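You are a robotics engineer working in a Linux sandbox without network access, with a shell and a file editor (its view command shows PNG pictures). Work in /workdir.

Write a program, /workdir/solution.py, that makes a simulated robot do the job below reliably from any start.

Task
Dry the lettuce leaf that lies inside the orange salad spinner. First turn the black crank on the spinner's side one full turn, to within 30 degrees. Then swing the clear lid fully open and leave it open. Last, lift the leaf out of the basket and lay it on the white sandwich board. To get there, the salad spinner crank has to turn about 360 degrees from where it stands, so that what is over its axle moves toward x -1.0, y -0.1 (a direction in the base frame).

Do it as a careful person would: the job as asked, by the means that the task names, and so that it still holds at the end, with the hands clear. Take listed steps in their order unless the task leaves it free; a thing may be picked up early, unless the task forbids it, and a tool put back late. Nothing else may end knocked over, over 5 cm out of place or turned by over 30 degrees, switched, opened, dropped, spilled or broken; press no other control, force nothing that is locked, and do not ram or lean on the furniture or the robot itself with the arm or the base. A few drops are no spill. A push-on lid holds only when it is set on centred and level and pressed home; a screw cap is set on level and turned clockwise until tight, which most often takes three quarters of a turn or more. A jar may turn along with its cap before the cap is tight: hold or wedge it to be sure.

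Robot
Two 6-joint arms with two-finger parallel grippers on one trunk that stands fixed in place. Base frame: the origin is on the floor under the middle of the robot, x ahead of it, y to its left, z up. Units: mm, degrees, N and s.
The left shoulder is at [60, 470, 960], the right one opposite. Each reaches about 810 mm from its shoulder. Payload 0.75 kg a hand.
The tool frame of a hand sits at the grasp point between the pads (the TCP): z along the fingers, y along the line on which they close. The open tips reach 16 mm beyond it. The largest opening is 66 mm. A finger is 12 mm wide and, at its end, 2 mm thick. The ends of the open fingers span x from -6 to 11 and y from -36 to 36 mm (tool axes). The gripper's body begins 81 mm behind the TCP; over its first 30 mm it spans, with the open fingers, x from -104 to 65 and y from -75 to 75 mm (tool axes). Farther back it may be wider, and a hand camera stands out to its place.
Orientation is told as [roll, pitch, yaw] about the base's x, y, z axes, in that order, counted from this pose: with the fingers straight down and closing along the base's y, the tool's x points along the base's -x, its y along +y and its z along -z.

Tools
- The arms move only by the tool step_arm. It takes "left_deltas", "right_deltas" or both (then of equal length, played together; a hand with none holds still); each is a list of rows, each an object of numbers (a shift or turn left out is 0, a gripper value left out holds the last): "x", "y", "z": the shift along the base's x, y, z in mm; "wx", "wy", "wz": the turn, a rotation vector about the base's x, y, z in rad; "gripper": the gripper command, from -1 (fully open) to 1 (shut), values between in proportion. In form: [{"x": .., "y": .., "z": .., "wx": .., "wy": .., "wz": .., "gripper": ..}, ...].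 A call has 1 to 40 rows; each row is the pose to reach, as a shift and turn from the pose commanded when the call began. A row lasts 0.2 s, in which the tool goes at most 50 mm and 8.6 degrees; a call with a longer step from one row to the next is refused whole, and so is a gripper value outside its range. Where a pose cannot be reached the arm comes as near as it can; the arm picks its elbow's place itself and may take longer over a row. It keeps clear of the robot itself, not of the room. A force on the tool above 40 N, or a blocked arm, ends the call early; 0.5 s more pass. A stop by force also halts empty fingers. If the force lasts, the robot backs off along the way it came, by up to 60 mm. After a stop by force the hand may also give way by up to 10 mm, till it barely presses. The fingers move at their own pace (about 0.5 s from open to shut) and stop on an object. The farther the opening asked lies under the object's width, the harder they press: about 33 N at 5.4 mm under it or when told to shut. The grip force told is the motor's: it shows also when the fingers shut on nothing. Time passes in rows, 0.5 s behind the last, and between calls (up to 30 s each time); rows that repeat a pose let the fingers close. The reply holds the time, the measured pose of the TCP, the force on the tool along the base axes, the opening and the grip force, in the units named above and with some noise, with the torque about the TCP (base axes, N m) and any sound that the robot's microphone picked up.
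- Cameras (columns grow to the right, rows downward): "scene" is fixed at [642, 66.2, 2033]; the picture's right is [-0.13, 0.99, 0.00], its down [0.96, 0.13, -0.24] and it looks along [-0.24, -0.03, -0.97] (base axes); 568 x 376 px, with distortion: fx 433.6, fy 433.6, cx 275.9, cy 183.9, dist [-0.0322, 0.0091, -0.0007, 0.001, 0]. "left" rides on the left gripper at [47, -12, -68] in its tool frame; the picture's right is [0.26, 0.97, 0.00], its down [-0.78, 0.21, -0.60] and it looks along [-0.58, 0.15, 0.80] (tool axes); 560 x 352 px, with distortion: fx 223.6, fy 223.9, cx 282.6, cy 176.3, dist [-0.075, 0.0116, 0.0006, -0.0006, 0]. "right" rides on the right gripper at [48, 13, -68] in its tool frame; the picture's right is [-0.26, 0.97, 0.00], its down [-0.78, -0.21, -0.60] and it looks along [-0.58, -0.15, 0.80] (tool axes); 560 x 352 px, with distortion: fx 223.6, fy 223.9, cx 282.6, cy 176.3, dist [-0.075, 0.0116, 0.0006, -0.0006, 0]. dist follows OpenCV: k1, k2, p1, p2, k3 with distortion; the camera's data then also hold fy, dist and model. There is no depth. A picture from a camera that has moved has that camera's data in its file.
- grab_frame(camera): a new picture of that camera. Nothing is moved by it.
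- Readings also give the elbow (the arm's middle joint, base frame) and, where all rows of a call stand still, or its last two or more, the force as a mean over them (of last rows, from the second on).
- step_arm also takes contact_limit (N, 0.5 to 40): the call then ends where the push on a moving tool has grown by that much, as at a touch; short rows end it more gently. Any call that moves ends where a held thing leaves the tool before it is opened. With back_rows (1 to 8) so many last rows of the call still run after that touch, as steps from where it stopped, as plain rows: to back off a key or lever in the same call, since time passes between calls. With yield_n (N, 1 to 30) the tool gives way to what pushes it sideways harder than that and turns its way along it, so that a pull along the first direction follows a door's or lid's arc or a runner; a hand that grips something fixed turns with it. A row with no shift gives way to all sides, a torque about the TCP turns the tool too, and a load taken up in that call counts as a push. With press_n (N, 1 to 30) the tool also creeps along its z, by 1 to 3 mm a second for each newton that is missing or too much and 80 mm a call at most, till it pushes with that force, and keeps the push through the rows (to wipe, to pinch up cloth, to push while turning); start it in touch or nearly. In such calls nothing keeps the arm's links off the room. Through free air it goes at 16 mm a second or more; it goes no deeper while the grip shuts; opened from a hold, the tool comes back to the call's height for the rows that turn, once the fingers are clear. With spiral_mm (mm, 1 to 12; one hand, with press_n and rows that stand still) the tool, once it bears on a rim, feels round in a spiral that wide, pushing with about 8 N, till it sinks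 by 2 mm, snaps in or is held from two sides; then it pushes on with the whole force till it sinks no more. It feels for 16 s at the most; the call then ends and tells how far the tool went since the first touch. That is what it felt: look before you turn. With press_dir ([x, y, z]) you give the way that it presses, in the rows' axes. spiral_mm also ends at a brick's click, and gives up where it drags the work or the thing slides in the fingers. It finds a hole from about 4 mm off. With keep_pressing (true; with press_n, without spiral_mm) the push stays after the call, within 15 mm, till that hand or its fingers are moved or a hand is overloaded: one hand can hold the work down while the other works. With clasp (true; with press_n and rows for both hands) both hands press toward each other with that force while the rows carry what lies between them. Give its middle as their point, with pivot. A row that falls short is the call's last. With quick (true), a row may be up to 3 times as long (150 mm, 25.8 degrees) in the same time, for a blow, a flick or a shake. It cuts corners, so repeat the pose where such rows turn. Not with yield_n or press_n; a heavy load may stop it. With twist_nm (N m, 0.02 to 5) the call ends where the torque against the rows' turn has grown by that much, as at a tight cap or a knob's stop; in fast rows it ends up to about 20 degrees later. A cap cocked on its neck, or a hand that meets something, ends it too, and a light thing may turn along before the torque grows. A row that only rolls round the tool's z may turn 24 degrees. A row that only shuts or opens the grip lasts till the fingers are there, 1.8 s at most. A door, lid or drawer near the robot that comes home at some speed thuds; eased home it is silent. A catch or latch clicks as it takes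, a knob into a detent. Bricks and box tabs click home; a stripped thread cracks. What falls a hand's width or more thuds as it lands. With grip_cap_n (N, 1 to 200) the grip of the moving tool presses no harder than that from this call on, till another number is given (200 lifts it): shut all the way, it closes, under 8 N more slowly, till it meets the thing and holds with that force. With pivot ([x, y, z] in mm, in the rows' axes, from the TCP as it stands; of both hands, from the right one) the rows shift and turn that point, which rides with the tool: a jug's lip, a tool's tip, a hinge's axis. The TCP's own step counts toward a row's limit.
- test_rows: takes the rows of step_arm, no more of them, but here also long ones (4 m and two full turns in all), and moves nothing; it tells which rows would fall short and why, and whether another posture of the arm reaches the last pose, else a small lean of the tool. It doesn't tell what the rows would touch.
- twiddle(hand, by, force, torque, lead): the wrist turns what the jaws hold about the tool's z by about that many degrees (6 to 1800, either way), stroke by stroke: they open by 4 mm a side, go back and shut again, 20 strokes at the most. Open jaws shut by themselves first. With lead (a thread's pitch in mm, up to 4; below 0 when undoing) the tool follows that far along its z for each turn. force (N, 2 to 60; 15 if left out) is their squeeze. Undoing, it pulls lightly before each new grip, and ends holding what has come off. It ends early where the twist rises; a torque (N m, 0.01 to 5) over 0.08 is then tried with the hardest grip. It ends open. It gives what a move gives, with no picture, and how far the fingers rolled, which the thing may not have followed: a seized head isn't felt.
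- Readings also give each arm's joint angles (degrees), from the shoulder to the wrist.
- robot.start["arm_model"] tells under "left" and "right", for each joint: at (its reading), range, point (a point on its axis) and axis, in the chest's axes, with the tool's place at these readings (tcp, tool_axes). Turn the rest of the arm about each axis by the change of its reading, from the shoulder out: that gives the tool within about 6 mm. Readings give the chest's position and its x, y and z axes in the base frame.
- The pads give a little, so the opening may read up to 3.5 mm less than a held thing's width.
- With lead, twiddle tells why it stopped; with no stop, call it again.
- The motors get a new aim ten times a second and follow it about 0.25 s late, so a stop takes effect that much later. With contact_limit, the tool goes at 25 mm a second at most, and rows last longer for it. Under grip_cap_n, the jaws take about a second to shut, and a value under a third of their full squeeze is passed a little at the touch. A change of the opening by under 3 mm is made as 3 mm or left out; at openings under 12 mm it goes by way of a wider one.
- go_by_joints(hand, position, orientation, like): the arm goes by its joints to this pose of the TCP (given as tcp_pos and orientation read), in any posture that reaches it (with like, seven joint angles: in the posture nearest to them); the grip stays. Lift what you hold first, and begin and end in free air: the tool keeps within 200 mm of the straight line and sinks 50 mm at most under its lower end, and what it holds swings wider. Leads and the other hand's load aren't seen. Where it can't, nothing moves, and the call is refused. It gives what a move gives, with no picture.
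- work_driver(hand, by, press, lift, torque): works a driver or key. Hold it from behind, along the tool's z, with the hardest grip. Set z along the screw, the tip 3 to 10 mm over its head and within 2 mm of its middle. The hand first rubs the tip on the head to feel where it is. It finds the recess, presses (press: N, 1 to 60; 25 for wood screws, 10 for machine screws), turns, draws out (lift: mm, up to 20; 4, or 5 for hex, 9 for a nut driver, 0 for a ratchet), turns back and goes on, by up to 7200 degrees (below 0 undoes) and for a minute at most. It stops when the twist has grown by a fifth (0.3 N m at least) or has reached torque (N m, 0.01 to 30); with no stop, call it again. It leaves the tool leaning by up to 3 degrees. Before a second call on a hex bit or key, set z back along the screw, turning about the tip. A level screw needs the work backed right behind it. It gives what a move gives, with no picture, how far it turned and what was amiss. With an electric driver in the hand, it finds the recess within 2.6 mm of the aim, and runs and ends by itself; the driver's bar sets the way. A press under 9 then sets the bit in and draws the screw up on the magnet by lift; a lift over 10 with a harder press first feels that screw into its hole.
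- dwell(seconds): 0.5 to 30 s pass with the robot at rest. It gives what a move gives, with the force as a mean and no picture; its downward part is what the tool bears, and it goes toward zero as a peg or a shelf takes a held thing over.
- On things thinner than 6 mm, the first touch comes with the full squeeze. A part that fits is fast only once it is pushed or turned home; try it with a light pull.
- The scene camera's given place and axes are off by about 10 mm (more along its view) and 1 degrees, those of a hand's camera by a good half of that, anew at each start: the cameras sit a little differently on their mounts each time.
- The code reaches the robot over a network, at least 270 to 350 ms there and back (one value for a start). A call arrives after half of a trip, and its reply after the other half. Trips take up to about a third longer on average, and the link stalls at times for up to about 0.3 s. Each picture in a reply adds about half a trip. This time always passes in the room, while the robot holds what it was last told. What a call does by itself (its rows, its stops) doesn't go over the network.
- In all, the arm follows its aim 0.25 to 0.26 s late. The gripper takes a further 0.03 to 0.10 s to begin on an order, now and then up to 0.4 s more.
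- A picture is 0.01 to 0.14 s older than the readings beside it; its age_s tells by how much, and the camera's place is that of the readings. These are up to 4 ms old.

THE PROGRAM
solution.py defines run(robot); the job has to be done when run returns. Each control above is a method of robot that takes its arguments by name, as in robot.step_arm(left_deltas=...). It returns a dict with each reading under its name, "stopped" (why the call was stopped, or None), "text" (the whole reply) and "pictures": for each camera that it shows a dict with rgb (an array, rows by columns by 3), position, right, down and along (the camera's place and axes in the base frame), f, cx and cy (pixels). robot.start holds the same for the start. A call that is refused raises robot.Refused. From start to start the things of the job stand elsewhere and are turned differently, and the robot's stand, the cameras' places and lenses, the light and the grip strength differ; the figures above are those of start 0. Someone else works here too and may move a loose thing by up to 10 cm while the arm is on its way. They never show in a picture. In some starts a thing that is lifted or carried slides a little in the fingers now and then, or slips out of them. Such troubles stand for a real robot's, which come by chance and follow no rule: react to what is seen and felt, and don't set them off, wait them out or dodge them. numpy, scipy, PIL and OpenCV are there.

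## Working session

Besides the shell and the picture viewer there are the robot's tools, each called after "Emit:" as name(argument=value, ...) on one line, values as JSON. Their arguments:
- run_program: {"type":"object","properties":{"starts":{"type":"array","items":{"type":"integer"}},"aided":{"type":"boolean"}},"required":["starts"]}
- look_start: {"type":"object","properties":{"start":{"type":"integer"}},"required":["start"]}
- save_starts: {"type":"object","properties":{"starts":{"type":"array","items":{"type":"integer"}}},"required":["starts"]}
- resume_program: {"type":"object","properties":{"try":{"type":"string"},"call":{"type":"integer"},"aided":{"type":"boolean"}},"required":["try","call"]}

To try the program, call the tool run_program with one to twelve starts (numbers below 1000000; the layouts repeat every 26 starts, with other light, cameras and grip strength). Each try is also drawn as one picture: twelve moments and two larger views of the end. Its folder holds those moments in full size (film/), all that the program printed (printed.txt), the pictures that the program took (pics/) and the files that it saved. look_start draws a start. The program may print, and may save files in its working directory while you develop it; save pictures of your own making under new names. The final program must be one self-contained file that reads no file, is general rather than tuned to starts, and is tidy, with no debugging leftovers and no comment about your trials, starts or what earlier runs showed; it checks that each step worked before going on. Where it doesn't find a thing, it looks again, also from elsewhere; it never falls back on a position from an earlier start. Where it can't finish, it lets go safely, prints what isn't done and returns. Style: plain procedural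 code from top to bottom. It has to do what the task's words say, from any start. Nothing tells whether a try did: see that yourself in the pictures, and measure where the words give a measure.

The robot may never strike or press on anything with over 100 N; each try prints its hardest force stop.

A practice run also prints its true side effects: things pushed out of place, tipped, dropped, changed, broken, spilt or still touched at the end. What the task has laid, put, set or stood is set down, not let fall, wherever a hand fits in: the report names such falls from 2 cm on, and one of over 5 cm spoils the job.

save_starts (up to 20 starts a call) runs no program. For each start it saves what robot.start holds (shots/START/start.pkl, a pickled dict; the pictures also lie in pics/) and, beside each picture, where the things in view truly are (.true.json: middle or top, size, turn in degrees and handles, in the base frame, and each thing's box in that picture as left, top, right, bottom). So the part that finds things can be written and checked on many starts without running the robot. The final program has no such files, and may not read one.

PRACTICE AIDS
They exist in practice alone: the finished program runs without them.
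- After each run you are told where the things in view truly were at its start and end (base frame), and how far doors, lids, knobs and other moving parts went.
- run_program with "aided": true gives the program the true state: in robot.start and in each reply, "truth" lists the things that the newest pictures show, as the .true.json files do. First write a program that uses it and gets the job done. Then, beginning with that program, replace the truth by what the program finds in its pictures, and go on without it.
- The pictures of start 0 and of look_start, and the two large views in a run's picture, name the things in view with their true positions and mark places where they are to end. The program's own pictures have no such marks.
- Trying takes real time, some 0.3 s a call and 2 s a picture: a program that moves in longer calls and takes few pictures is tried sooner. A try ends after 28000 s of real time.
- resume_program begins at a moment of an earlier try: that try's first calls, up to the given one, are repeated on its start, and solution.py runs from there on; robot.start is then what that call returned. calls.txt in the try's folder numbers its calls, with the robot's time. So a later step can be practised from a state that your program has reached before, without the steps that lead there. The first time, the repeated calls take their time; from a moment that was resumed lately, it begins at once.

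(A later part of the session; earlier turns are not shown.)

```bash
cd /workdir && ls && wc -l src/*.py dev/*.py && cat src/a_head.py src/b_clear.py
```

```text
cam.py
carve.py
chk.py
dev
fr.py
fr2.py
hull.npy
lidreach.py
lidsim.py
lidsim2.py
m.png
m0.png
m1.png
m2.png
mont.py
p1.py
pics
runs
shots
solution.py
src
stands.pkl
stands.py
start0
tab.py
txt.py
v1.py
v2.py
v3.py
v4.py
v5.py
v6.py
vd.py
  179 src/a_head.py
   79 src/b_clear.py
  136 src/c_move.py
  277 src/d_see.py
  239 src/e_find.py
   87 src/f_crank.py
   65 src/g_lid.py
  123 dev/base.py
   26 dev/collect.py
  272 dev/d_see_param.py
   19 dev/e1.py
   33 dev/e2.py
   33 dev/e3.py
   13 dev/e4.py
   23 dev/e5.py
   13 dev/e6.py
   22 dev/e7.py
   23 dev/e8.py
   30 dev/log.py
 1692 total
"""Crank the salad spinner once, swing its lid open and lay the lettuce leaf on the board.

Lengths are mm and angles degrees. The spinner's own frame has its origin under the middle of
the bowl, x toward the lid's hinge, y away from the crank and z up. Outlines of the spinner,
the leaf, the board and the fingers are fitted to the pictures, and a Kalman filter keeps
their places together with the errors of the cameras and of the arms' readings.
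"""
import cv2
import numpy as np
from scipy.spatial import ConvexHull
from scipy.spatial.transform import Rotation

HANDS = ("left", "right")
SHOULDER = {"left": np.array([60.0, 470, 960]), "right": np.array([60.0, -470, 960])}
UPPER_ARM, FOREARM, HAND_LENGTH = np.array([60.0, 0, 300]), 300.0, 199.8
JOINT_LOW = np.array([-120.0, -70, 36, -166, 14, -168])
JOINT_HIGH = np.array([120.0, 67, 164, 166, 121, 168])
DOWN = np.diag([-1.0, 1, -1])
OPEN = 66.0
GENTLE, FIRM = 3.5, 10.0

BOWL_RADIUS, BOWL_TOP, LID_TOP = 151.0, 175.0, 184.0
BASKET_RADIUS, BASKET_FLOOR = 113.0, 23.0
HINGE = np.array([160.0, 0, 183])
KNOB_X = -100.0
AXLE = np.array([0.0, -180, 133])
CRANK_RADIUS = 65.0
BOARD_HALF, BOARD_TOP = np.array([190.0, 130]), 11.0
LEAF_HALF = np.array([50.0, 30, 7])

# What the filter estimates, and how far each number may be off before any picture.
SPREAD = {
    "spinner": [1, 1, 20, 1],
    "crank": [10],
    "lid": [0.1],
    "leaf": [1, 1, 1, 1],
    "board": [1, 1, 0.5, 1],
    "scene": [7, 7, 20, 0.8, 0.8, 0.8],
    **{hand + " joints": [1.1, 0.5, 0.5, 2.8, 1.8, 2.4] for hand in HANDS},
    **{hand + " base": [5, 3, 3] for hand in HANDS},
    **{hand + " play": [1.2, 1.2, 1.2, 0.35, 0.35, 0.35] for hand in HANDS},
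    **{hand + " mount": [3.5, 3.5, 11, 0.45, 0.45, 0.45] for hand in HANDS},
}
ENDS = np.cumsum([len(spread) for spread in SPREAD.values()])
AT = {name: slice(end - len(SPREAD[name]), end) for name, end in zip(SPREAD, ENDS)}


# ---------------------------------------------------------------- geometry and kinematics

def turn(axis, degrees):
    """Rotation matrices about the x, y or z axis."""
    angle = np.radians(np.asarray(degrees, float))
    k = "xyz".index(axis)
    i, j = (k + 1) % 3, (k + 2) % 3
    R = np.zeros(angle.shape + (3, 3))
    R[..., k, k] = 1
    R[..., i, i] = R[..., j, j] = np.cos(angle)
    R[..., j, i] = np.sin(angle)
    R[..., i, j] = -np.sin(angle)
    return R


def from_vector(degrees):
    return Rotation.from_rotvec(degrees, degrees=True).as_matrix()


def to_vector(R):
    return Rotation.from_matrix(R).as_rotvec(degrees=True)


def flip(R):
    return np.swapaxes(R, -1, -2)


def apply(R, v):
    return (R @ np.asarray(v, float)[..., None])[..., 0]


def length(v):
    return np.linalg.norm(v, axis=-1)


def unit(v):
    return v / np.maximum(length(v), 1e-9)[..., None]


def arm_chain(hand, q):
    """Elbow, wrist, TCP and tool axes at the joint angles q."""
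    upper = turn("z", q[..., 0]) @ turn("y", q[..., 1])
    fore = upper @ turn("y", q[..., 2])
    R = fore @ turn("z", q[..., 3]) @ turn("y", q[..., 4]) @ turn("z", q[..., 5])
    elbow = SHOULDER[hand] + upper @ UPPER_ARM
    wrist = elbow + FOREARM * fore[..., 2]
    return elbow, wrist, wrist + HAND_LENGTH * R[..., 2], R


def arm_joints(hand, p, R):
    """Joint angles for a tool pose; beyond reach the elbow's angle runs out of its range."""
    wrist = p - HAND_LENGTH * R[..., 2] - SHOULDER[hand]
    out = np.hypot(wrist[..., 0], wrist[..., 1])
    span, upper = np.maximum(length(wrist), 1), length(UPPER_ARM)
    crook = np.arctan2(UPPER_ARM[0], UPPER_ARM[2])
    rise = np.arccos(np.clip((upper**2 + span**2 - FOREARM**2) / (2 * upper * span), -1, 1))
    bend = np.arccos(np.clip((span**2 - upper**2 - FOREARM**2) / (2 * upper * FOREARM), -1, 1))
    q1 = np.degrees(np.arctan2(wrist[..., 1], wrist[..., 0]))
    q2 = np.degrees(np.arctan2(out, wrist[..., 2]) - rise - crook)
    q3 = np.degrees(bend + crook) - np.maximum(span - upper - FOREARM, 0)
    M = flip(turn("z", q1) @ turn("y", q2 + q3)) @ R
    q4 = np.degrees(np.arctan2(M[..., 1, 2], M[..., 0, 2]))
    q5 = np.degrees(np.arccos(np.clip(M[..., 2, 2], -1, 1)))
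    q6 = np.degrees(np.arctan2(M[..., 2, 1], -M[..., 2, 0]))
    return np.stack([q1, q2, q3, q4, q5, q6], -1)


def joint_room(q):
    return np.minimum(q - JOINT_LOW, JOINT_HIGH - q).min(-1)


def tool_pose(x, hand, q):
    """Where the tool truly is, by the estimate x, when its joints read q."""
    p, R = arm_chain(hand, q + x[AT[hand + " joints"]])[2:]
    play = x[AT[hand + " play"]]
    return p + x[AT[hand + " base"]] + play[:3], R @ from_vector(play[3:])


def joints_for(job, hand, p, R):
    """The joint readings at which the tool truly stands at a pose in the spinner's frame."""
    x = job["x"]
    origin, axes = pose_of(x)
    play = x[AT[hand + " play"]]
    place = origin + apply(axes, p) - x[AT[hand + " base"]] - play[:3]
    return arm_joints(hand, place, axes @ R @ from_vector(-play[3:])) - x[AT[hand + " joints"]]


def pose_at(job, hand, q):
    """The tool's pose in the spinner's frame when its joints read q."""
    origin, axes = pose_of(job["x"])
    p, R = tool_pose(job["x"], hand, q)
    return (p - origin) @ axes, axes.T @ R


def pose_of(x, thing="spinner"):
    place = x[AT[thing]]
    return place[:3], turn("z", place[3])


def between(start, end, step=20.0, swing=4.0):
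    """Poses along the straight way from one pose to another, without the first."""
    (p0, R0), (p1, R1) = start, end
    w = to_vector(R1 @ R0.T)
    count = int(np.ceil(max(length(p1 - p0) / step, length(w) / swing, 1)))
    share = np.arange(1, count + 1)[:, None] / count
    return p0 + share * (p1 - p0), from_vector(share * w) @ R0


def aimed(heading, pitch, roll):
    """Tool axes that point along a heading, tipped down by pitch; at roll 0 they close level."""
    return turn("z", heading) @ turn("y", 90 + np.asarray(pitch)) @ turn("z", roll)


def fingertip(finger, opening):
    """The tip of the finger on the tool's +y (1) or -y (-1) side, in the tool's frame."""
    return np.multiply.outer(opening, [0, finger / 2, 0]) + [3.6, finger, 16]


def with_lid(angle, p):
    return HINGE + apply(turn("y", angle), p - HINGE)


def rings(*levels, x=0.0):
    """Points on level circles, each given as (radius, z)."""
    angles = np.linspace(0, 2 * np.pi, 36, endpoint=False)
    return np.array([(x + r * np.cos(a), r * np.sin(a), z) for r, z in levels for a in angles])


def block(xs, ys, zs):
    return np.array([(x, y, z) for x in xs for y in ys for z in zs], float)


# ---------------------------------------------------------------- clearance

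# A finger's cross-sections: tool z, its span in x, and its span outward from the pad.
FINGER_SECTIONS = [(16, -1, 9, 0, 2), (8, -4, 10, 0, 5), (0, -7, 12, 1, 9), (-10, -10, 14, 1, 13),
                   (-22, -15, 17, 2, 18), (-35, -21, 22, 3, 23), (-50, -26, 29, 5, 27),
                   (-66, -24, 24, 4, 28)]
# Balls (x, y, z, radius) that cover the rail, both cameras, the motor and the wrist.
HAND_BALLS = np.array(
    [(x, y, -88, 12) for x in (-11, 11) for y in (-65, -44, -22, 0, 22, 44, 65)]
    + [(50, y, -80, 15) for y in (-13, 13)] + [(28, 0, -86, 13)]
    + [(x, y, z, 16) for x, z in ((-102, -108), (-80, -118)) for y in (-10, 10)]
    + [(-50, 0, -124, 20), (-14, 0, -115, 32), (0, 0, -150, 30), (0, 0, -175, 32)], float)


def arm_balls(job, hand, q):
    """Centres in the base frame, and radii, of balls that cover the arm, the hand and its load.

    The open fingers and the load are points of radius 0.
    """
    fingers = [(x, side * (OPEN / 2 + y), z) for z, x0, x1, y0, y1 in FINGER_SECTIONS
               for x in (x0, x1) for y in (y0, y1) for side in (-1, 1)]
    points = np.vstack([fingers, job["load"][hand]])
    elbow, wrist = arm_chain(hand, q + job["x"][AT[hand + " joints"]])[:2]
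    p, R = tool_pose(job["x"], hand, q)
    share = np.linspace(0, 1, 8)[:, None]
    centres = np.concatenate([p[..., None, :] + np.vstack([points, HAND_BALLS[:, :3]]) @ flip(R),
                              wrist[..., None, :] + share * (elbow - wrist)[..., None, :]], -2)
    return centres, np.r_[np.zeros(len(points)), HAND_BALLS[:, 3], np.full(len(share), 38.0)]


def box_gap(*outside):
    """Signed distance to a box, from how far a point is outside it along each axis."""
    outside = np.array(outside)
    return np.sqrt((np.maximum(outside, 0) ** 2).sum(0)) + np.minimum(outside.max(0), 0)


def beyond(value, low, high):
    return np.maximum(low - value, value - high)


def gaps(P, crank, lid):
    """Distances from points in the spinner's frame to the table and to the spinner's parts."""
    x, y, z = np.moveaxis(P, -1, 0)
    cx, cy, cz = np.moveaxis((P - AXLE) @ turn("y", -crank), -1, 0)
    lx, ly, lz = np.moveaxis((P - HINGE) @ turn("y", lid) + HINGE, -1, 0)
    out = np.hypot(x, y)
    return {
        "table": z - BOARD_TOP,
        "things on the table": box_gap(z - 55, -100 - y, BOWL_RADIUS - out),
        "bowl": box_gap(beyond(out, BASKET_RADIUS, BOWL_RADIUS), z - BOWL_TOP),
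        "floor": box_gap(out - BOWL_RADIUS, z - BASKET_FLOOR),
        "hinge": box_gap(beyond(x, 145, 175), abs(y) - 25, z - 188),
        "gearbox": box_gap(abs(x) - 24, beyond(y, -173, -142), z - 161),
        "arm": box_gap(abs(cx) - 8, beyond(cy, -8, 2), beyond(cz, -10, 77)),
        "handle": box_gap(np.hypot(cx, cz - CRANK_RADIUS) - 12, beyond(cy, -77, -7)),
        "lid": box_gap(np.hypot(lx, ly) - BOWL_RADIUS, beyond(lz, BOWL_TOP, LID_TOP)),
        "knob": box_gap(np.hypot(lx - KNOB_X, ly) - 18, beyond(lz, LID_TOP, 218)),
    }


def clearance(job, hand, q, ignore=(), crank=None, lid=None):
    """The least distance of the arm and hand from everything else, for each row of q.

    Only the fingers may come near the parts named in ignore.
    """
    x = job["x"]
    crank = x[AT["crank"]][0] if crank is None else crank
    lid = x[AT["lid"]][0] if lid is None else lid
    P, radius = arm_balls(job, hand, q)
    origin, axes = pose_of(x)
    from_shoulder = P - SHOULDER[hand]
    own_base = box_gap(length(from_shoulder[..., :2]) - 75, from_shoulder[..., 2] - 60)
    own_deck = box_gap(P[..., 0] - 175, abs(P[..., 1]) - 590, P[..., 2] - 845)
    least = np.minimum(own_base, own_deck)
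    for name, gap in gaps((P - origin) @ axes, crank, lid).items():
        least = np.minimum(least, np.where(radius > 0, gap, np.inf) if name in ignore else gap)
    return (least - radius).min(-1)
```

```bash
cd /workdir && cat src/c_move.py src/d_see.py
```

```text
# ---------------------------------------------------------------- moving

def read_joints(job, hand):
    reply = job["reply"]
    R = Rotation.from_euler("xyz", reply[hand + "_orientation"], degrees=True).as_matrix()
    return arm_joints(hand, np.array(reply[hand + "_tcp_pos"], float), R @ DOWN)


def read_pose(job, hand):
    return pose_at(job, hand, read_joints(job, hand))


def dead_band(q):
    """How far each joint sags from its command, and how far friction lets it trail."""
    upper, fore = np.sin(np.radians([q[1] + 11.3, q[1] + q[2]]))
    tool = arm_chain("left", np.r_[0, q[1:]])[3][0, 2]
    shoulder_load = 0.6 * upper + 0.3 * fore + 0.1 * tool
    elbow_load = 0.75 * fore + 0.25 * tool
    return (np.array([0, 2 * shoulder_load, 0.7 * elbow_load, 0, 0, 0]),
            np.array([0.15, 0.5 + abs(shoulder_load), 0.45, 0.15, 0.3, 0.15]))


def send(job, hand, commands, opening=None, **options):
    """Command joint angles row by row, as tool poses. False if the arm stopped on the way."""
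    poses, last = [], job["command"][hand]
    for q, width in zip(commands, np.broadcast_to(opening, len(commands))):
        pose = arm_chain(hand, q)[2:]
        poses += [(p, R, width) for p, R in zip(*between(last, pose, 48, 8.3))]
        last = pose
    for first in range(0, len(poses), 40):
        p0, R0 = job["command"][hand]
        rows = []
        for p, R, width in poses[first:first + 40]:
            numbers = np.r_[p - p0, np.radians(to_vector(R @ R0.T))].tolist()
            rows.append(dict(zip(("x", "y", "z", "wx", "wy", "wz"), numbers)))
            if width is not None:
                rows[-1]["gripper"] = float(1 - 2 * width / OPEN)
        reply = job["reply"] = job["robot"].step_arm(**{hand + "_deltas": rows}, **options)
        if reply["stopped"] or "out of reach" in reply["text"]:
            job["command"][hand] = arm_chain(hand, read_joints(job, hand))[2:]
            return False
        job["command"][hand] = (p, R)
    return True


def follow(job, hand, path, opening=None, **options):
    """Lead the joints along a path, commanding each ahead by its sag and friction."""
    at = read_joints(job, hand)
    sag, friction = dead_band(at)
    lead = np.clip((arm_joints(hand, *job["command"][hand]) - at + sag) / friction, -1, 1)
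    commands = []
    for q in path:
        lead = np.clip(lead + (q - at) / 0.06, -1, 1)
        sag, friction = dead_band(q)
        commands.append(q - sag + lead * friction)
        at = q
    return send(job, hand, commands, opening, **options)


def joint_path(corners):
    pace = np.array([3.5, 3.5, 4.5, 7, 7, 8])
    legs = [np.linspace(a, b, int((abs(b - a) / pace).max()) + 2)[1:]
            for a, b in zip(corners, corners[1:])]
    return np.vstack(legs)


def plan_way(job, hand, goal, wanted=30.0):
    """A short joint path to goal that keeps clear of everything, or None."""
    start = read_joints(job, hand)
    ends = np.array([start, goal])
    end_gaps, end_places = clearance(job, hand, ends), arm_chain(hand, ends)[2]
    random = np.random.default_rng(0)
    scatter = np.array([12, 18, 22, 25, 25, 25])
    routes = [ends]
    for k in range(400):
        share = np.sort(random.uniform(0, 1, (1 + k % 2, 1)), 0)
        stops = start + share * (goal - start) + scatter * random.normal(size=(len(share), 6))
        routes.append(np.vstack([start, np.clip(stops, JOINT_LOW + 8, JOINT_HIGH - 4), goal]))
    routes.sort(key=lambda route: length(np.diff(route, axis=0) / scatter).sum())
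    for route in routes:
        path = joint_path(route)
        away = length(arm_chain(hand, path)[2][:, None] - end_places)
        needed = np.minimum(wanted, (end_gaps - 2 + 0.25 * away).min(1))
        if (clearance(job, hand, path) >= needed).all():
            return path
    return None


def settle(job, hand, goal):
    """In free air, work off what is left between the joints' readings and their goal."""
    for _ in range(2):
        at = read_joints(job, hand)
        if length(arm_chain(hand, at)[2] - arm_chain(hand, goal)[2]) < 3:
            return
        command = arm_joints(hand, *job["command"][hand])
        job["command"][hand] = arm_chain(hand, command + np.clip(at - goal, -3, 3))[2:]
        follow(job, hand, [goal])


def travel(job, hand, goal):
    """Go to joint angles by a clear way; after a stop, plan again from there."""
    for _ in range(3):
        path = plan_way(job, hand, goal)
        if path is None:
            path = plan_way(job, hand, goal, 12.0)
        if path is None:
            return False
        if follow(job, hand, path):
            settle(job, hand, goal)
            return True
    return False


def glide(job, hand, p, R, step=12.0):
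    """Go straight to a pose in the spinner's frame, by step mm a row."""
    path = joints_for(job, hand, *between(read_pose(job, hand), (p, R), step))
    return joint_room(path).min() > -6 and follow(job, hand, path)


def set_grip(job, hand, opening, force=GENTLE):
    """Work the fingers with the arm at rest, and return the opening they came to."""
    rows = [{"gripper": 1 - 2 * opening / OPEN}]
    job["reply"] = job["robot"].step_arm(**{hand + "_deltas": rows}, grip_cap_n=force)
    return job["reply"][hand + "_opening"]


def park(job, hand):
    home = job["home"][hand]
    return abs(read_joints(job, hand) - home).max() < 5 or travel(job, hand, home)


def ease(q):
    """How far the joints are from their limits and the elbow from being stretched."""
    return np.minimum(joint_room(q), q[..., 2] - 48)


# ---------------------------------------------------------------- outlines in pictures

ORANGE, DARK, GREEN, PALE = range(4)


def solid(frame, tone, contrast, slack, points, above=-np.inf, open_top=False):
    """A convex part: its faces, and points along its edges with the two faces that meet there.

    It is told from its background by a step of about contrast in the given tone, and its shape
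    is good to slack mm. With open_top, the near rim counts as its outline.
    """
    hull = ConvexHull(points)
    edges = []
    for face, corners in enumerate(hull.simplices):
        for k, other in enumerate(hull.neighbors[face]):
            first, second = hull.equations[[face, other], :3]
            if other > face and first @ second < 0.9999:
                a, b = hull.points[np.delete(corners, k)]
                count = int(length(b - a) / (2 * slack + 1)) + 1
                edges += [(a + (i + 0.5) / count * (b - a), unit(b - a), first, second)
                          for i in range(count)]
    edges = np.array(edges)
    return {"frame": frame, "tone": tone, "contrast": contrast, "slack": slack,
            "open_top": open_top, "edges": edges[edges[:, 0, 2] > above],
            "faces": np.unique(hull.equations.round(5), axis=0)}


BOWL_WALL = ((115, 0), (137.5, 40), (143.5, 100))
FINGER_END = np.vstack([block((-1.3, 8.6), (0.1, 1.8), (16,)),
                        [(-12.2, 3, -16), (15, 1, -16), (15.1, 15.6, -16), (-7, 15.6, -16)]])
FINGER_ROOT = np.vstack([block((-12, 16), (2.5, 16), (-14,)), block((-28, 31), (4, 29), (-45, -70))])
LEAF_SHAPE = np.vstack([block((-along, along), (-half, half), (-3, -2))
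                        for along, half in ((0, 30), (17, 28), (33, 23), (50, 14))])
PARTS = {
    "bowl": solid("spinner", ORANGE, 0.15, 1.0, rings(*BOWL_WALL, (151.4, 180), (151.4, 184)), 45),
    "open bowl": solid("spinner", ORANGE, 0.3, 1.0, rings(*BOWL_WALL, (151, 178)), 45),
    "rim": solid("spinner", ORANGE, 0.35, 1.0, rings((146, 160), (151.4, 174.1)), 174, True),
    "knob": solid("lid", ORANGE, 0.35, 0.3, rings((17.7, 203.2), (17.7, 218.1), x=KNOB_X)),
    "stem": solid("lid", ORANGE, 0.35, 0.3, rings((7.8, 183), (7.8, 205), x=KNOB_X), 184),
    "hinge": solid("spinner", ORANGE, 0.35, 0.7, block((147, 175), (-24.5, 24.5), (103, 188))),
    "gearbox": solid("spinner", DARK, 0.5, 1.0, block((-23.7, 23.7), (-172.6, -142), (0, 160)), 10),
    "arm": solid("crank", DARK, 1, 1, block((-7, 7), (-7, 2), (-10, 77)), np.inf),
    "handle": solid("crank", DARK, 0.5, 0.4,
                    rings((11.5, -7), (11.5, -75), x=CRANK_RADIUS)[:, [1, 2, 0]]),
    "leaf": solid("leaf", GREEN, 0.2, 1.0, LEAF_SHAPE),
    "board": solid("board", PALE, 0.06, 2.0, block((-190, 190), (-130, 130), (-1, 0))),
    "finger +": solid("finger +", DARK, 0.5, 0.2, FINGER_END, -12),
    "finger -": solid("finger -", DARK, 0.5, 0.2, FINGER_END * [1, -1, 1], -12),
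    "root +": solid("finger +", DARK, 1, 1, FINGER_ROOT, np.inf),
    "root -": solid("finger -", DARK, 1, 1, FINGER_ROOT * [1, -1, 1], np.inf),
}
FINGERS = ("finger +", "finger -", "root +", "root -")
FITTINGS = ("knob", "stem", "hinge", "gearbox", "arm", "handle")


def spinner_parts(x):
    return FITTINGS + (("open bowl",) if x[AT["lid"]][0] > 3 else ("bowl", "rim"))


def picture_axes(picture):
    axes = np.array([picture["right"], picture["down"], picture["along"]], float)
    return Rotation.from_matrix(axes.T).as_matrix()


def make_view(job, camera, picture):
    rgb = cv2.GaussianBlur(np.asarray(picture["rgb"], np.float32), (0, 0), 0.6)
    red, green, blue = np.moveaxis(np.log(rgb + 12), -1, 0)
    tones = [red - blue, -np.log(np.minimum(rgb.max(-1), 160) + 25),
             green - (red + blue) / 2 - np.maximum(red - green, 0) * 2, (red + green + blue) / 3]
    view = {"camera": camera, "picture": picture, "rgb": rgb, "tones": tones, "slopes": {},
            "arms": [arm_balls(job, hand, read_joints(job, hand))
                     for hand in HANDS if hand != camera]}
    if camera in HANDS:
        offset, axes = view["mount"] = job["mount"][camera]
        R = picture_axes(picture) @ axes.T
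        view["joints"] = arm_joints(camera, np.array(picture["position"]) - R @ offset, R)
        view["opening"] = job["reply"][camera + "_opening"]
    return view


def frames(x, view):
    """The origin and axes of each moving frame, as the camera of this view has them."""
    origin, axes = pose_of(x)
    lid = x[AT["lid"]][0]
    poses = {"spinner": (np.zeros(3), np.eye(3)),
             "crank": (AXLE, turn("y", -x[AT["crank"]][0])),
             "lid": (with_lid(lid, np.zeros(3)), turn("y", lid)),
             "leaf": pose_of(x, "leaf"), "board": pose_of(x, "board")}
    poses = {name: (origin + axes @ p, axes @ R) for name, (p, R) in poses.items()}
    poses["base"] = (np.zeros(3), np.eye(3))
    camera = view["camera"]
    if camera in HANDS:
        p, R = tool_pose(x, camera, view["joints"])
        error = x[AT[camera + " mount"]]
        eye, sight = p + R @ view["mount"][0], R @ view["mount"][1]
        poses["finger +"] = (p + R[:, 1] * view["opening"] / 2, R)
        poses["finger -"] = (p - R[:, 1] * view["opening"] / 2, R)
    else:
        error = x[AT["scene"]]
        eye, sight = np.array(view["picture"]["position"]), picture_axes(view["picture"])
    eye, sight = eye + sight @ error[:3], sight @ from_vector(error[3:])
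    return {name: ((p - eye) @ sight, sight.T @ R) for name, (p, R) in poses.items()}


def to_pixels(picture, C):
    depth = np.maximum(C[..., 2], 0.4 * length(C[..., :2]))
    a, b = C[..., 0] / depth, C[..., 1] / depth
    k1, k2, p1, p2, k3 = picture.get("dist", np.zeros(5))
    r2 = a * a + b * b
    bulge = 1 + r2 * (k1 + r2 * (k2 + r2 * k3))
    u = a * bulge + 2 * p1 * a * b + p2 * (r2 + 2 * a * a)
    v = b * bulge + 2 * p2 * a * b + p1 * (r2 + 2 * b * b)
    return np.stack([picture["f"] * u + picture["cx"],
                     picture.get("fy", picture["f"]) * v + picture["cy"]], -1)


def in_picture(view, pixels, border=3):
    size = np.array(view["rgb"].shape[1::-1])
    return ((pixels > border) & (pixels < size - 1 - border)).all(-1)


def hidden(C, part, pose):
    """Which points, given in the camera's frame, lie in or behind a part."""
    normals = part["faces"][:, :3] @ pose[1].T
    at_eye = part["faces"][:, 3] - normals @ pose[0] - 1.0
    rate = C @ normals.T
    crossing = -at_eye / np.where(abs(rate) > 1e-9, rate, 1e-9)
    return np.where(rate < 0, crossing, 0).max(1) < np.where(rate >= 0, crossing, 1).min(1)


def outline(x, view, names):
    """The visible outline points of the named parts, a few pixels apart."""
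    poses, picture = frames(x, view), view["picture"]
    blockers = set(names) | set(FINGERS if view["camera"] in HANDS else ())
    pieces = []
    for name in names:
        part = PARTS[name]
        origin, axes = poses[part["frame"]]
        point, along, first, second = np.moveaxis(part["edges"], 1, 0)
        facing = [(((point + origin @ axes) * normal).sum(1) < 0)
                  & ~(part["open_top"] & (normal[:, 2] > 0.99)) for normal in (first, second)]
        onward = (second - first) * np.where(facing[0], 1, -1)[:, None]
        C = origin + point @ axes.T
        pixels = to_pixels(picture, C)
        kept = np.flatnonzero((facing[0] != facing[1]) & in_picture(view, pixels))
        kept = kept[np.unique((pixels[kept] // 4) @ [1, 1000], return_index=True)[1]]
        for other in blockers - {name, "rim", {"rim": "bowl", "leaf": "open bowl"}.get(name)}:
            kept = kept[~hidden(C[kept], PARTS[other], poses[PARTS[other]["frame"]])]
        for centres, radii in view["arms"]:
            centres = poses["base"][0] + centres @ poses["base"][1].T
            ahead = np.clip(unit(C[kept]) @ centres.T, 0, length(C[kept])[:, None])
            aside = length(ahead[..., None] * unit(C[kept])[:, None] - centres)
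            kept = kept[(aside > radii + 12).all(1)]
        kept = kept[::len(kept) // 70 + 1]
        front = np.where(facing[0][:, None], first, second)[kept]
        onward = unit(onward[kept] - front * (onward[kept] * front).sum(1, keepdims=True))
        tangent, outward = (to_pixels(picture, C[kept] + 0.05 * step @ axes.T) - pixels[kept]
                            for step in (along[kept], onward))
        normal = unit(tangent[:, ::-1] * [1, -1])
        normal *= np.where((normal * outward).sum(1, keepdims=True) < 0, -1, 1)
        piece = {key: np.full(len(kept), part[key]) for key in ("frame", "tone", "contrast")}
        piece.update(name=np.full(len(kept), name), point=point[kept], normal=normal,
                     count=np.full(len(kept), len(kept)),
                     slack=part["slack"] * picture["f"] / C[kept, 2])
        pieces.append(piece)
    return {key: np.concatenate([piece[key] for piece in pieces]) for key in pieces[0]}


def project(x, view, points):
    C = np.zeros_like(points["point"])
    for frame, (origin, axes) in frames(x, view).items():
        own = points["frame"] == frame
        C[own] = origin + points["point"][own] @ axes.T
    return to_pixels(view["picture"], C)


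def linearise(x, view, points):
    """The points' pixels, and how they move with each number of the estimate."""
    pixels = project(x, view, points)
    J = np.zeros(pixels.shape + (len(x),))
    for name, place in AT.items():
        if name.startswith(view["camera"]) or not name.startswith(HANDS + ("scene",)):
            for k in range(place.start, place.stop):
                J[..., k] = (project(x + 0.01 * np.eye(len(x))[k], view, points) - pixels) / 0.01
    return pixels, J


def sample(image, pixels):
    pixels = np.asarray(pixels, np.float32)
    return cv2.remap(image, pixels[..., 0], pixels[..., 1], cv2.INTER_LINEAR)


def edge_score(view, points, pixels, blur):
    """From 0 to 1, how well the picture shows each point's edge at each of its trial pixels."""
    score = np.zeros(pixels.shape[:2], np.float32)
    for tone in np.unique(points["tone"]):
        if (tone, blur) not in view["slopes"]:
            smooth = cv2.GaussianBlur(view["tones"][tone], (0, 0), blur)
            view["slopes"][tone, blur] = np.dstack(np.gradient(smooth)[::-1]) * 2.5 * (blur + 0.6)
        own = points["tone"] == tone
        slope = sample(view["slopes"][tone, blur], pixels[own])
        normal = points["normal"][own, None].astype(np.float32)
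        step = -slope[..., 0] * normal[..., 0] - slope[..., 1] * normal[..., 1]
        step = np.maximum(step, 0)
        aligned = step**2 / (slope[..., 0]**2 + slope[..., 1]**2 + 1e-9)
        score[own] = aligned**2 * step / np.hypot(step, points["contrast"][own, None])
    return score


def search(x, P, view, names, seed):
    """Try many estimates within the spread P, and narrow in on those that suit the picture."""
    points = outline(x, view, names)
    if len(points["name"]) < 8:
        return x
    pixels, J = linearise(x, view, points)
    root = np.linalg.cholesky(P)
    sizes, ways = np.linalg.svd(J.reshape(-1, len(x)) @ root, full_matrices=False)[1:]
    ways = root @ ways[:10].T
    reach = sizes[0] / np.sqrt(len(pixels))
    random = np.random.default_rng(seed)
    trials = random.normal(size=(2500, 10)) * random.uniform(0.4, 1.6, (2500, 1))
    trials[0] = 0
    for blur in (8, 6, 4, 4, 3, 2, 2):
        if blur > max(0.7 * reach, 2):
            continue
        moved = pixels[:, None] + np.swapaxes(J @ ways @ trials.T, 1, 2)
        merit = 6 / np.sqrt(points["count"] + 20) @ edge_score(view, points, moved, blur)
        best = trials[np.argsort(0.5 * (trials**2).sum(1) - merit)[:25]]
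        mates = random.integers(0, 25, (3, 700))
        trials = np.vstack([best, best[mates[0] // 2] + 0.45 * (best[mates[1]] - best[mates[2]])])
    return x + ways @ trials[0]


def nearest_edges(view, points, pixels, width):
    """How far along its normal each point's edge lies, and how clear it is."""
    steps = np.arange(-2 * width, 2 * width + 0.1, 0.5)
    normal = points["normal"][:, None]
    score = edge_score(view, points, pixels[:, None] + steps[:, None] * normal, 1)
    peak = np.zeros(score.shape, bool)
    peak[:, 1:-1] = (score[:, 1:-1] >= score[:, :-2]) & (score[:, 1:-1] > score[:, 2:])
    pick = (score**2 * peak / (1 + (steps / width)**2)).argmax(1)
    across = steps[pick, None] + np.arange(-2.5, 2.6, 0.5)
    colour = sample(view["rgb"], pixels[:, None] + across[..., None] * normal)
    jump = colour[:, :1] - colour[:, -1:]
    inside = np.clip(((colour - colour[:, -1:]) * jump).sum(2) / ((jump**2).sum(2) + 1), 0, 1)
    return steps[pick] + 0.5 * (inside - 0.5).sum(1), (score * peak)[np.arange(len(pick)), pick]


def refine(prior, P, x, view, names):
    """Iterated Kalman update from the start x: the estimate, its spread and how each part fits.

    A part's fit is the number of its outline points that lie on an edge, and of all in view.
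    """
    knowledge = np.linalg.inv(P)
    for width in (4, 3, 2, 1.5):
        points = outline(x, view, names)
        if len(points["name"]) < 8:
            return prior, P, {name: np.zeros(2) for name in names}
        pixels, J = linearise(x, view, points)
        miss, clear = nearest_edges(view, points, pixels, width)
        H = (J * points["normal"][..., None]).sum(1)
        noise = 0.4**2 + points["slack"]**2
        step = np.zeros_like(x)
        for _ in range(4):
            rest = (miss - H @ step)**2 / (noise + (0.4 * width)**2)
            weight = clear**2 / (noise * (1 + points["count"] / 8) * (1 + rest / 2)**2)
            total = knowledge + (H.T * weight) @ H
            step = np.linalg.solve(total, (H.T * weight) @ miss + knowledge @ (prior - x))
        x = x + step
    good = (clear > 0.35) & (rest < 3)
    view["last"] = (points, pixels, miss, clear, good, H, weight, step)
    fits = {name: np.array([good[points["name"] == name].sum(), (points["name"] == name).sum()])
            for name in names}
    P = np.linalg.inv(total)
    return x, (P + P.T) / 2, fits
```

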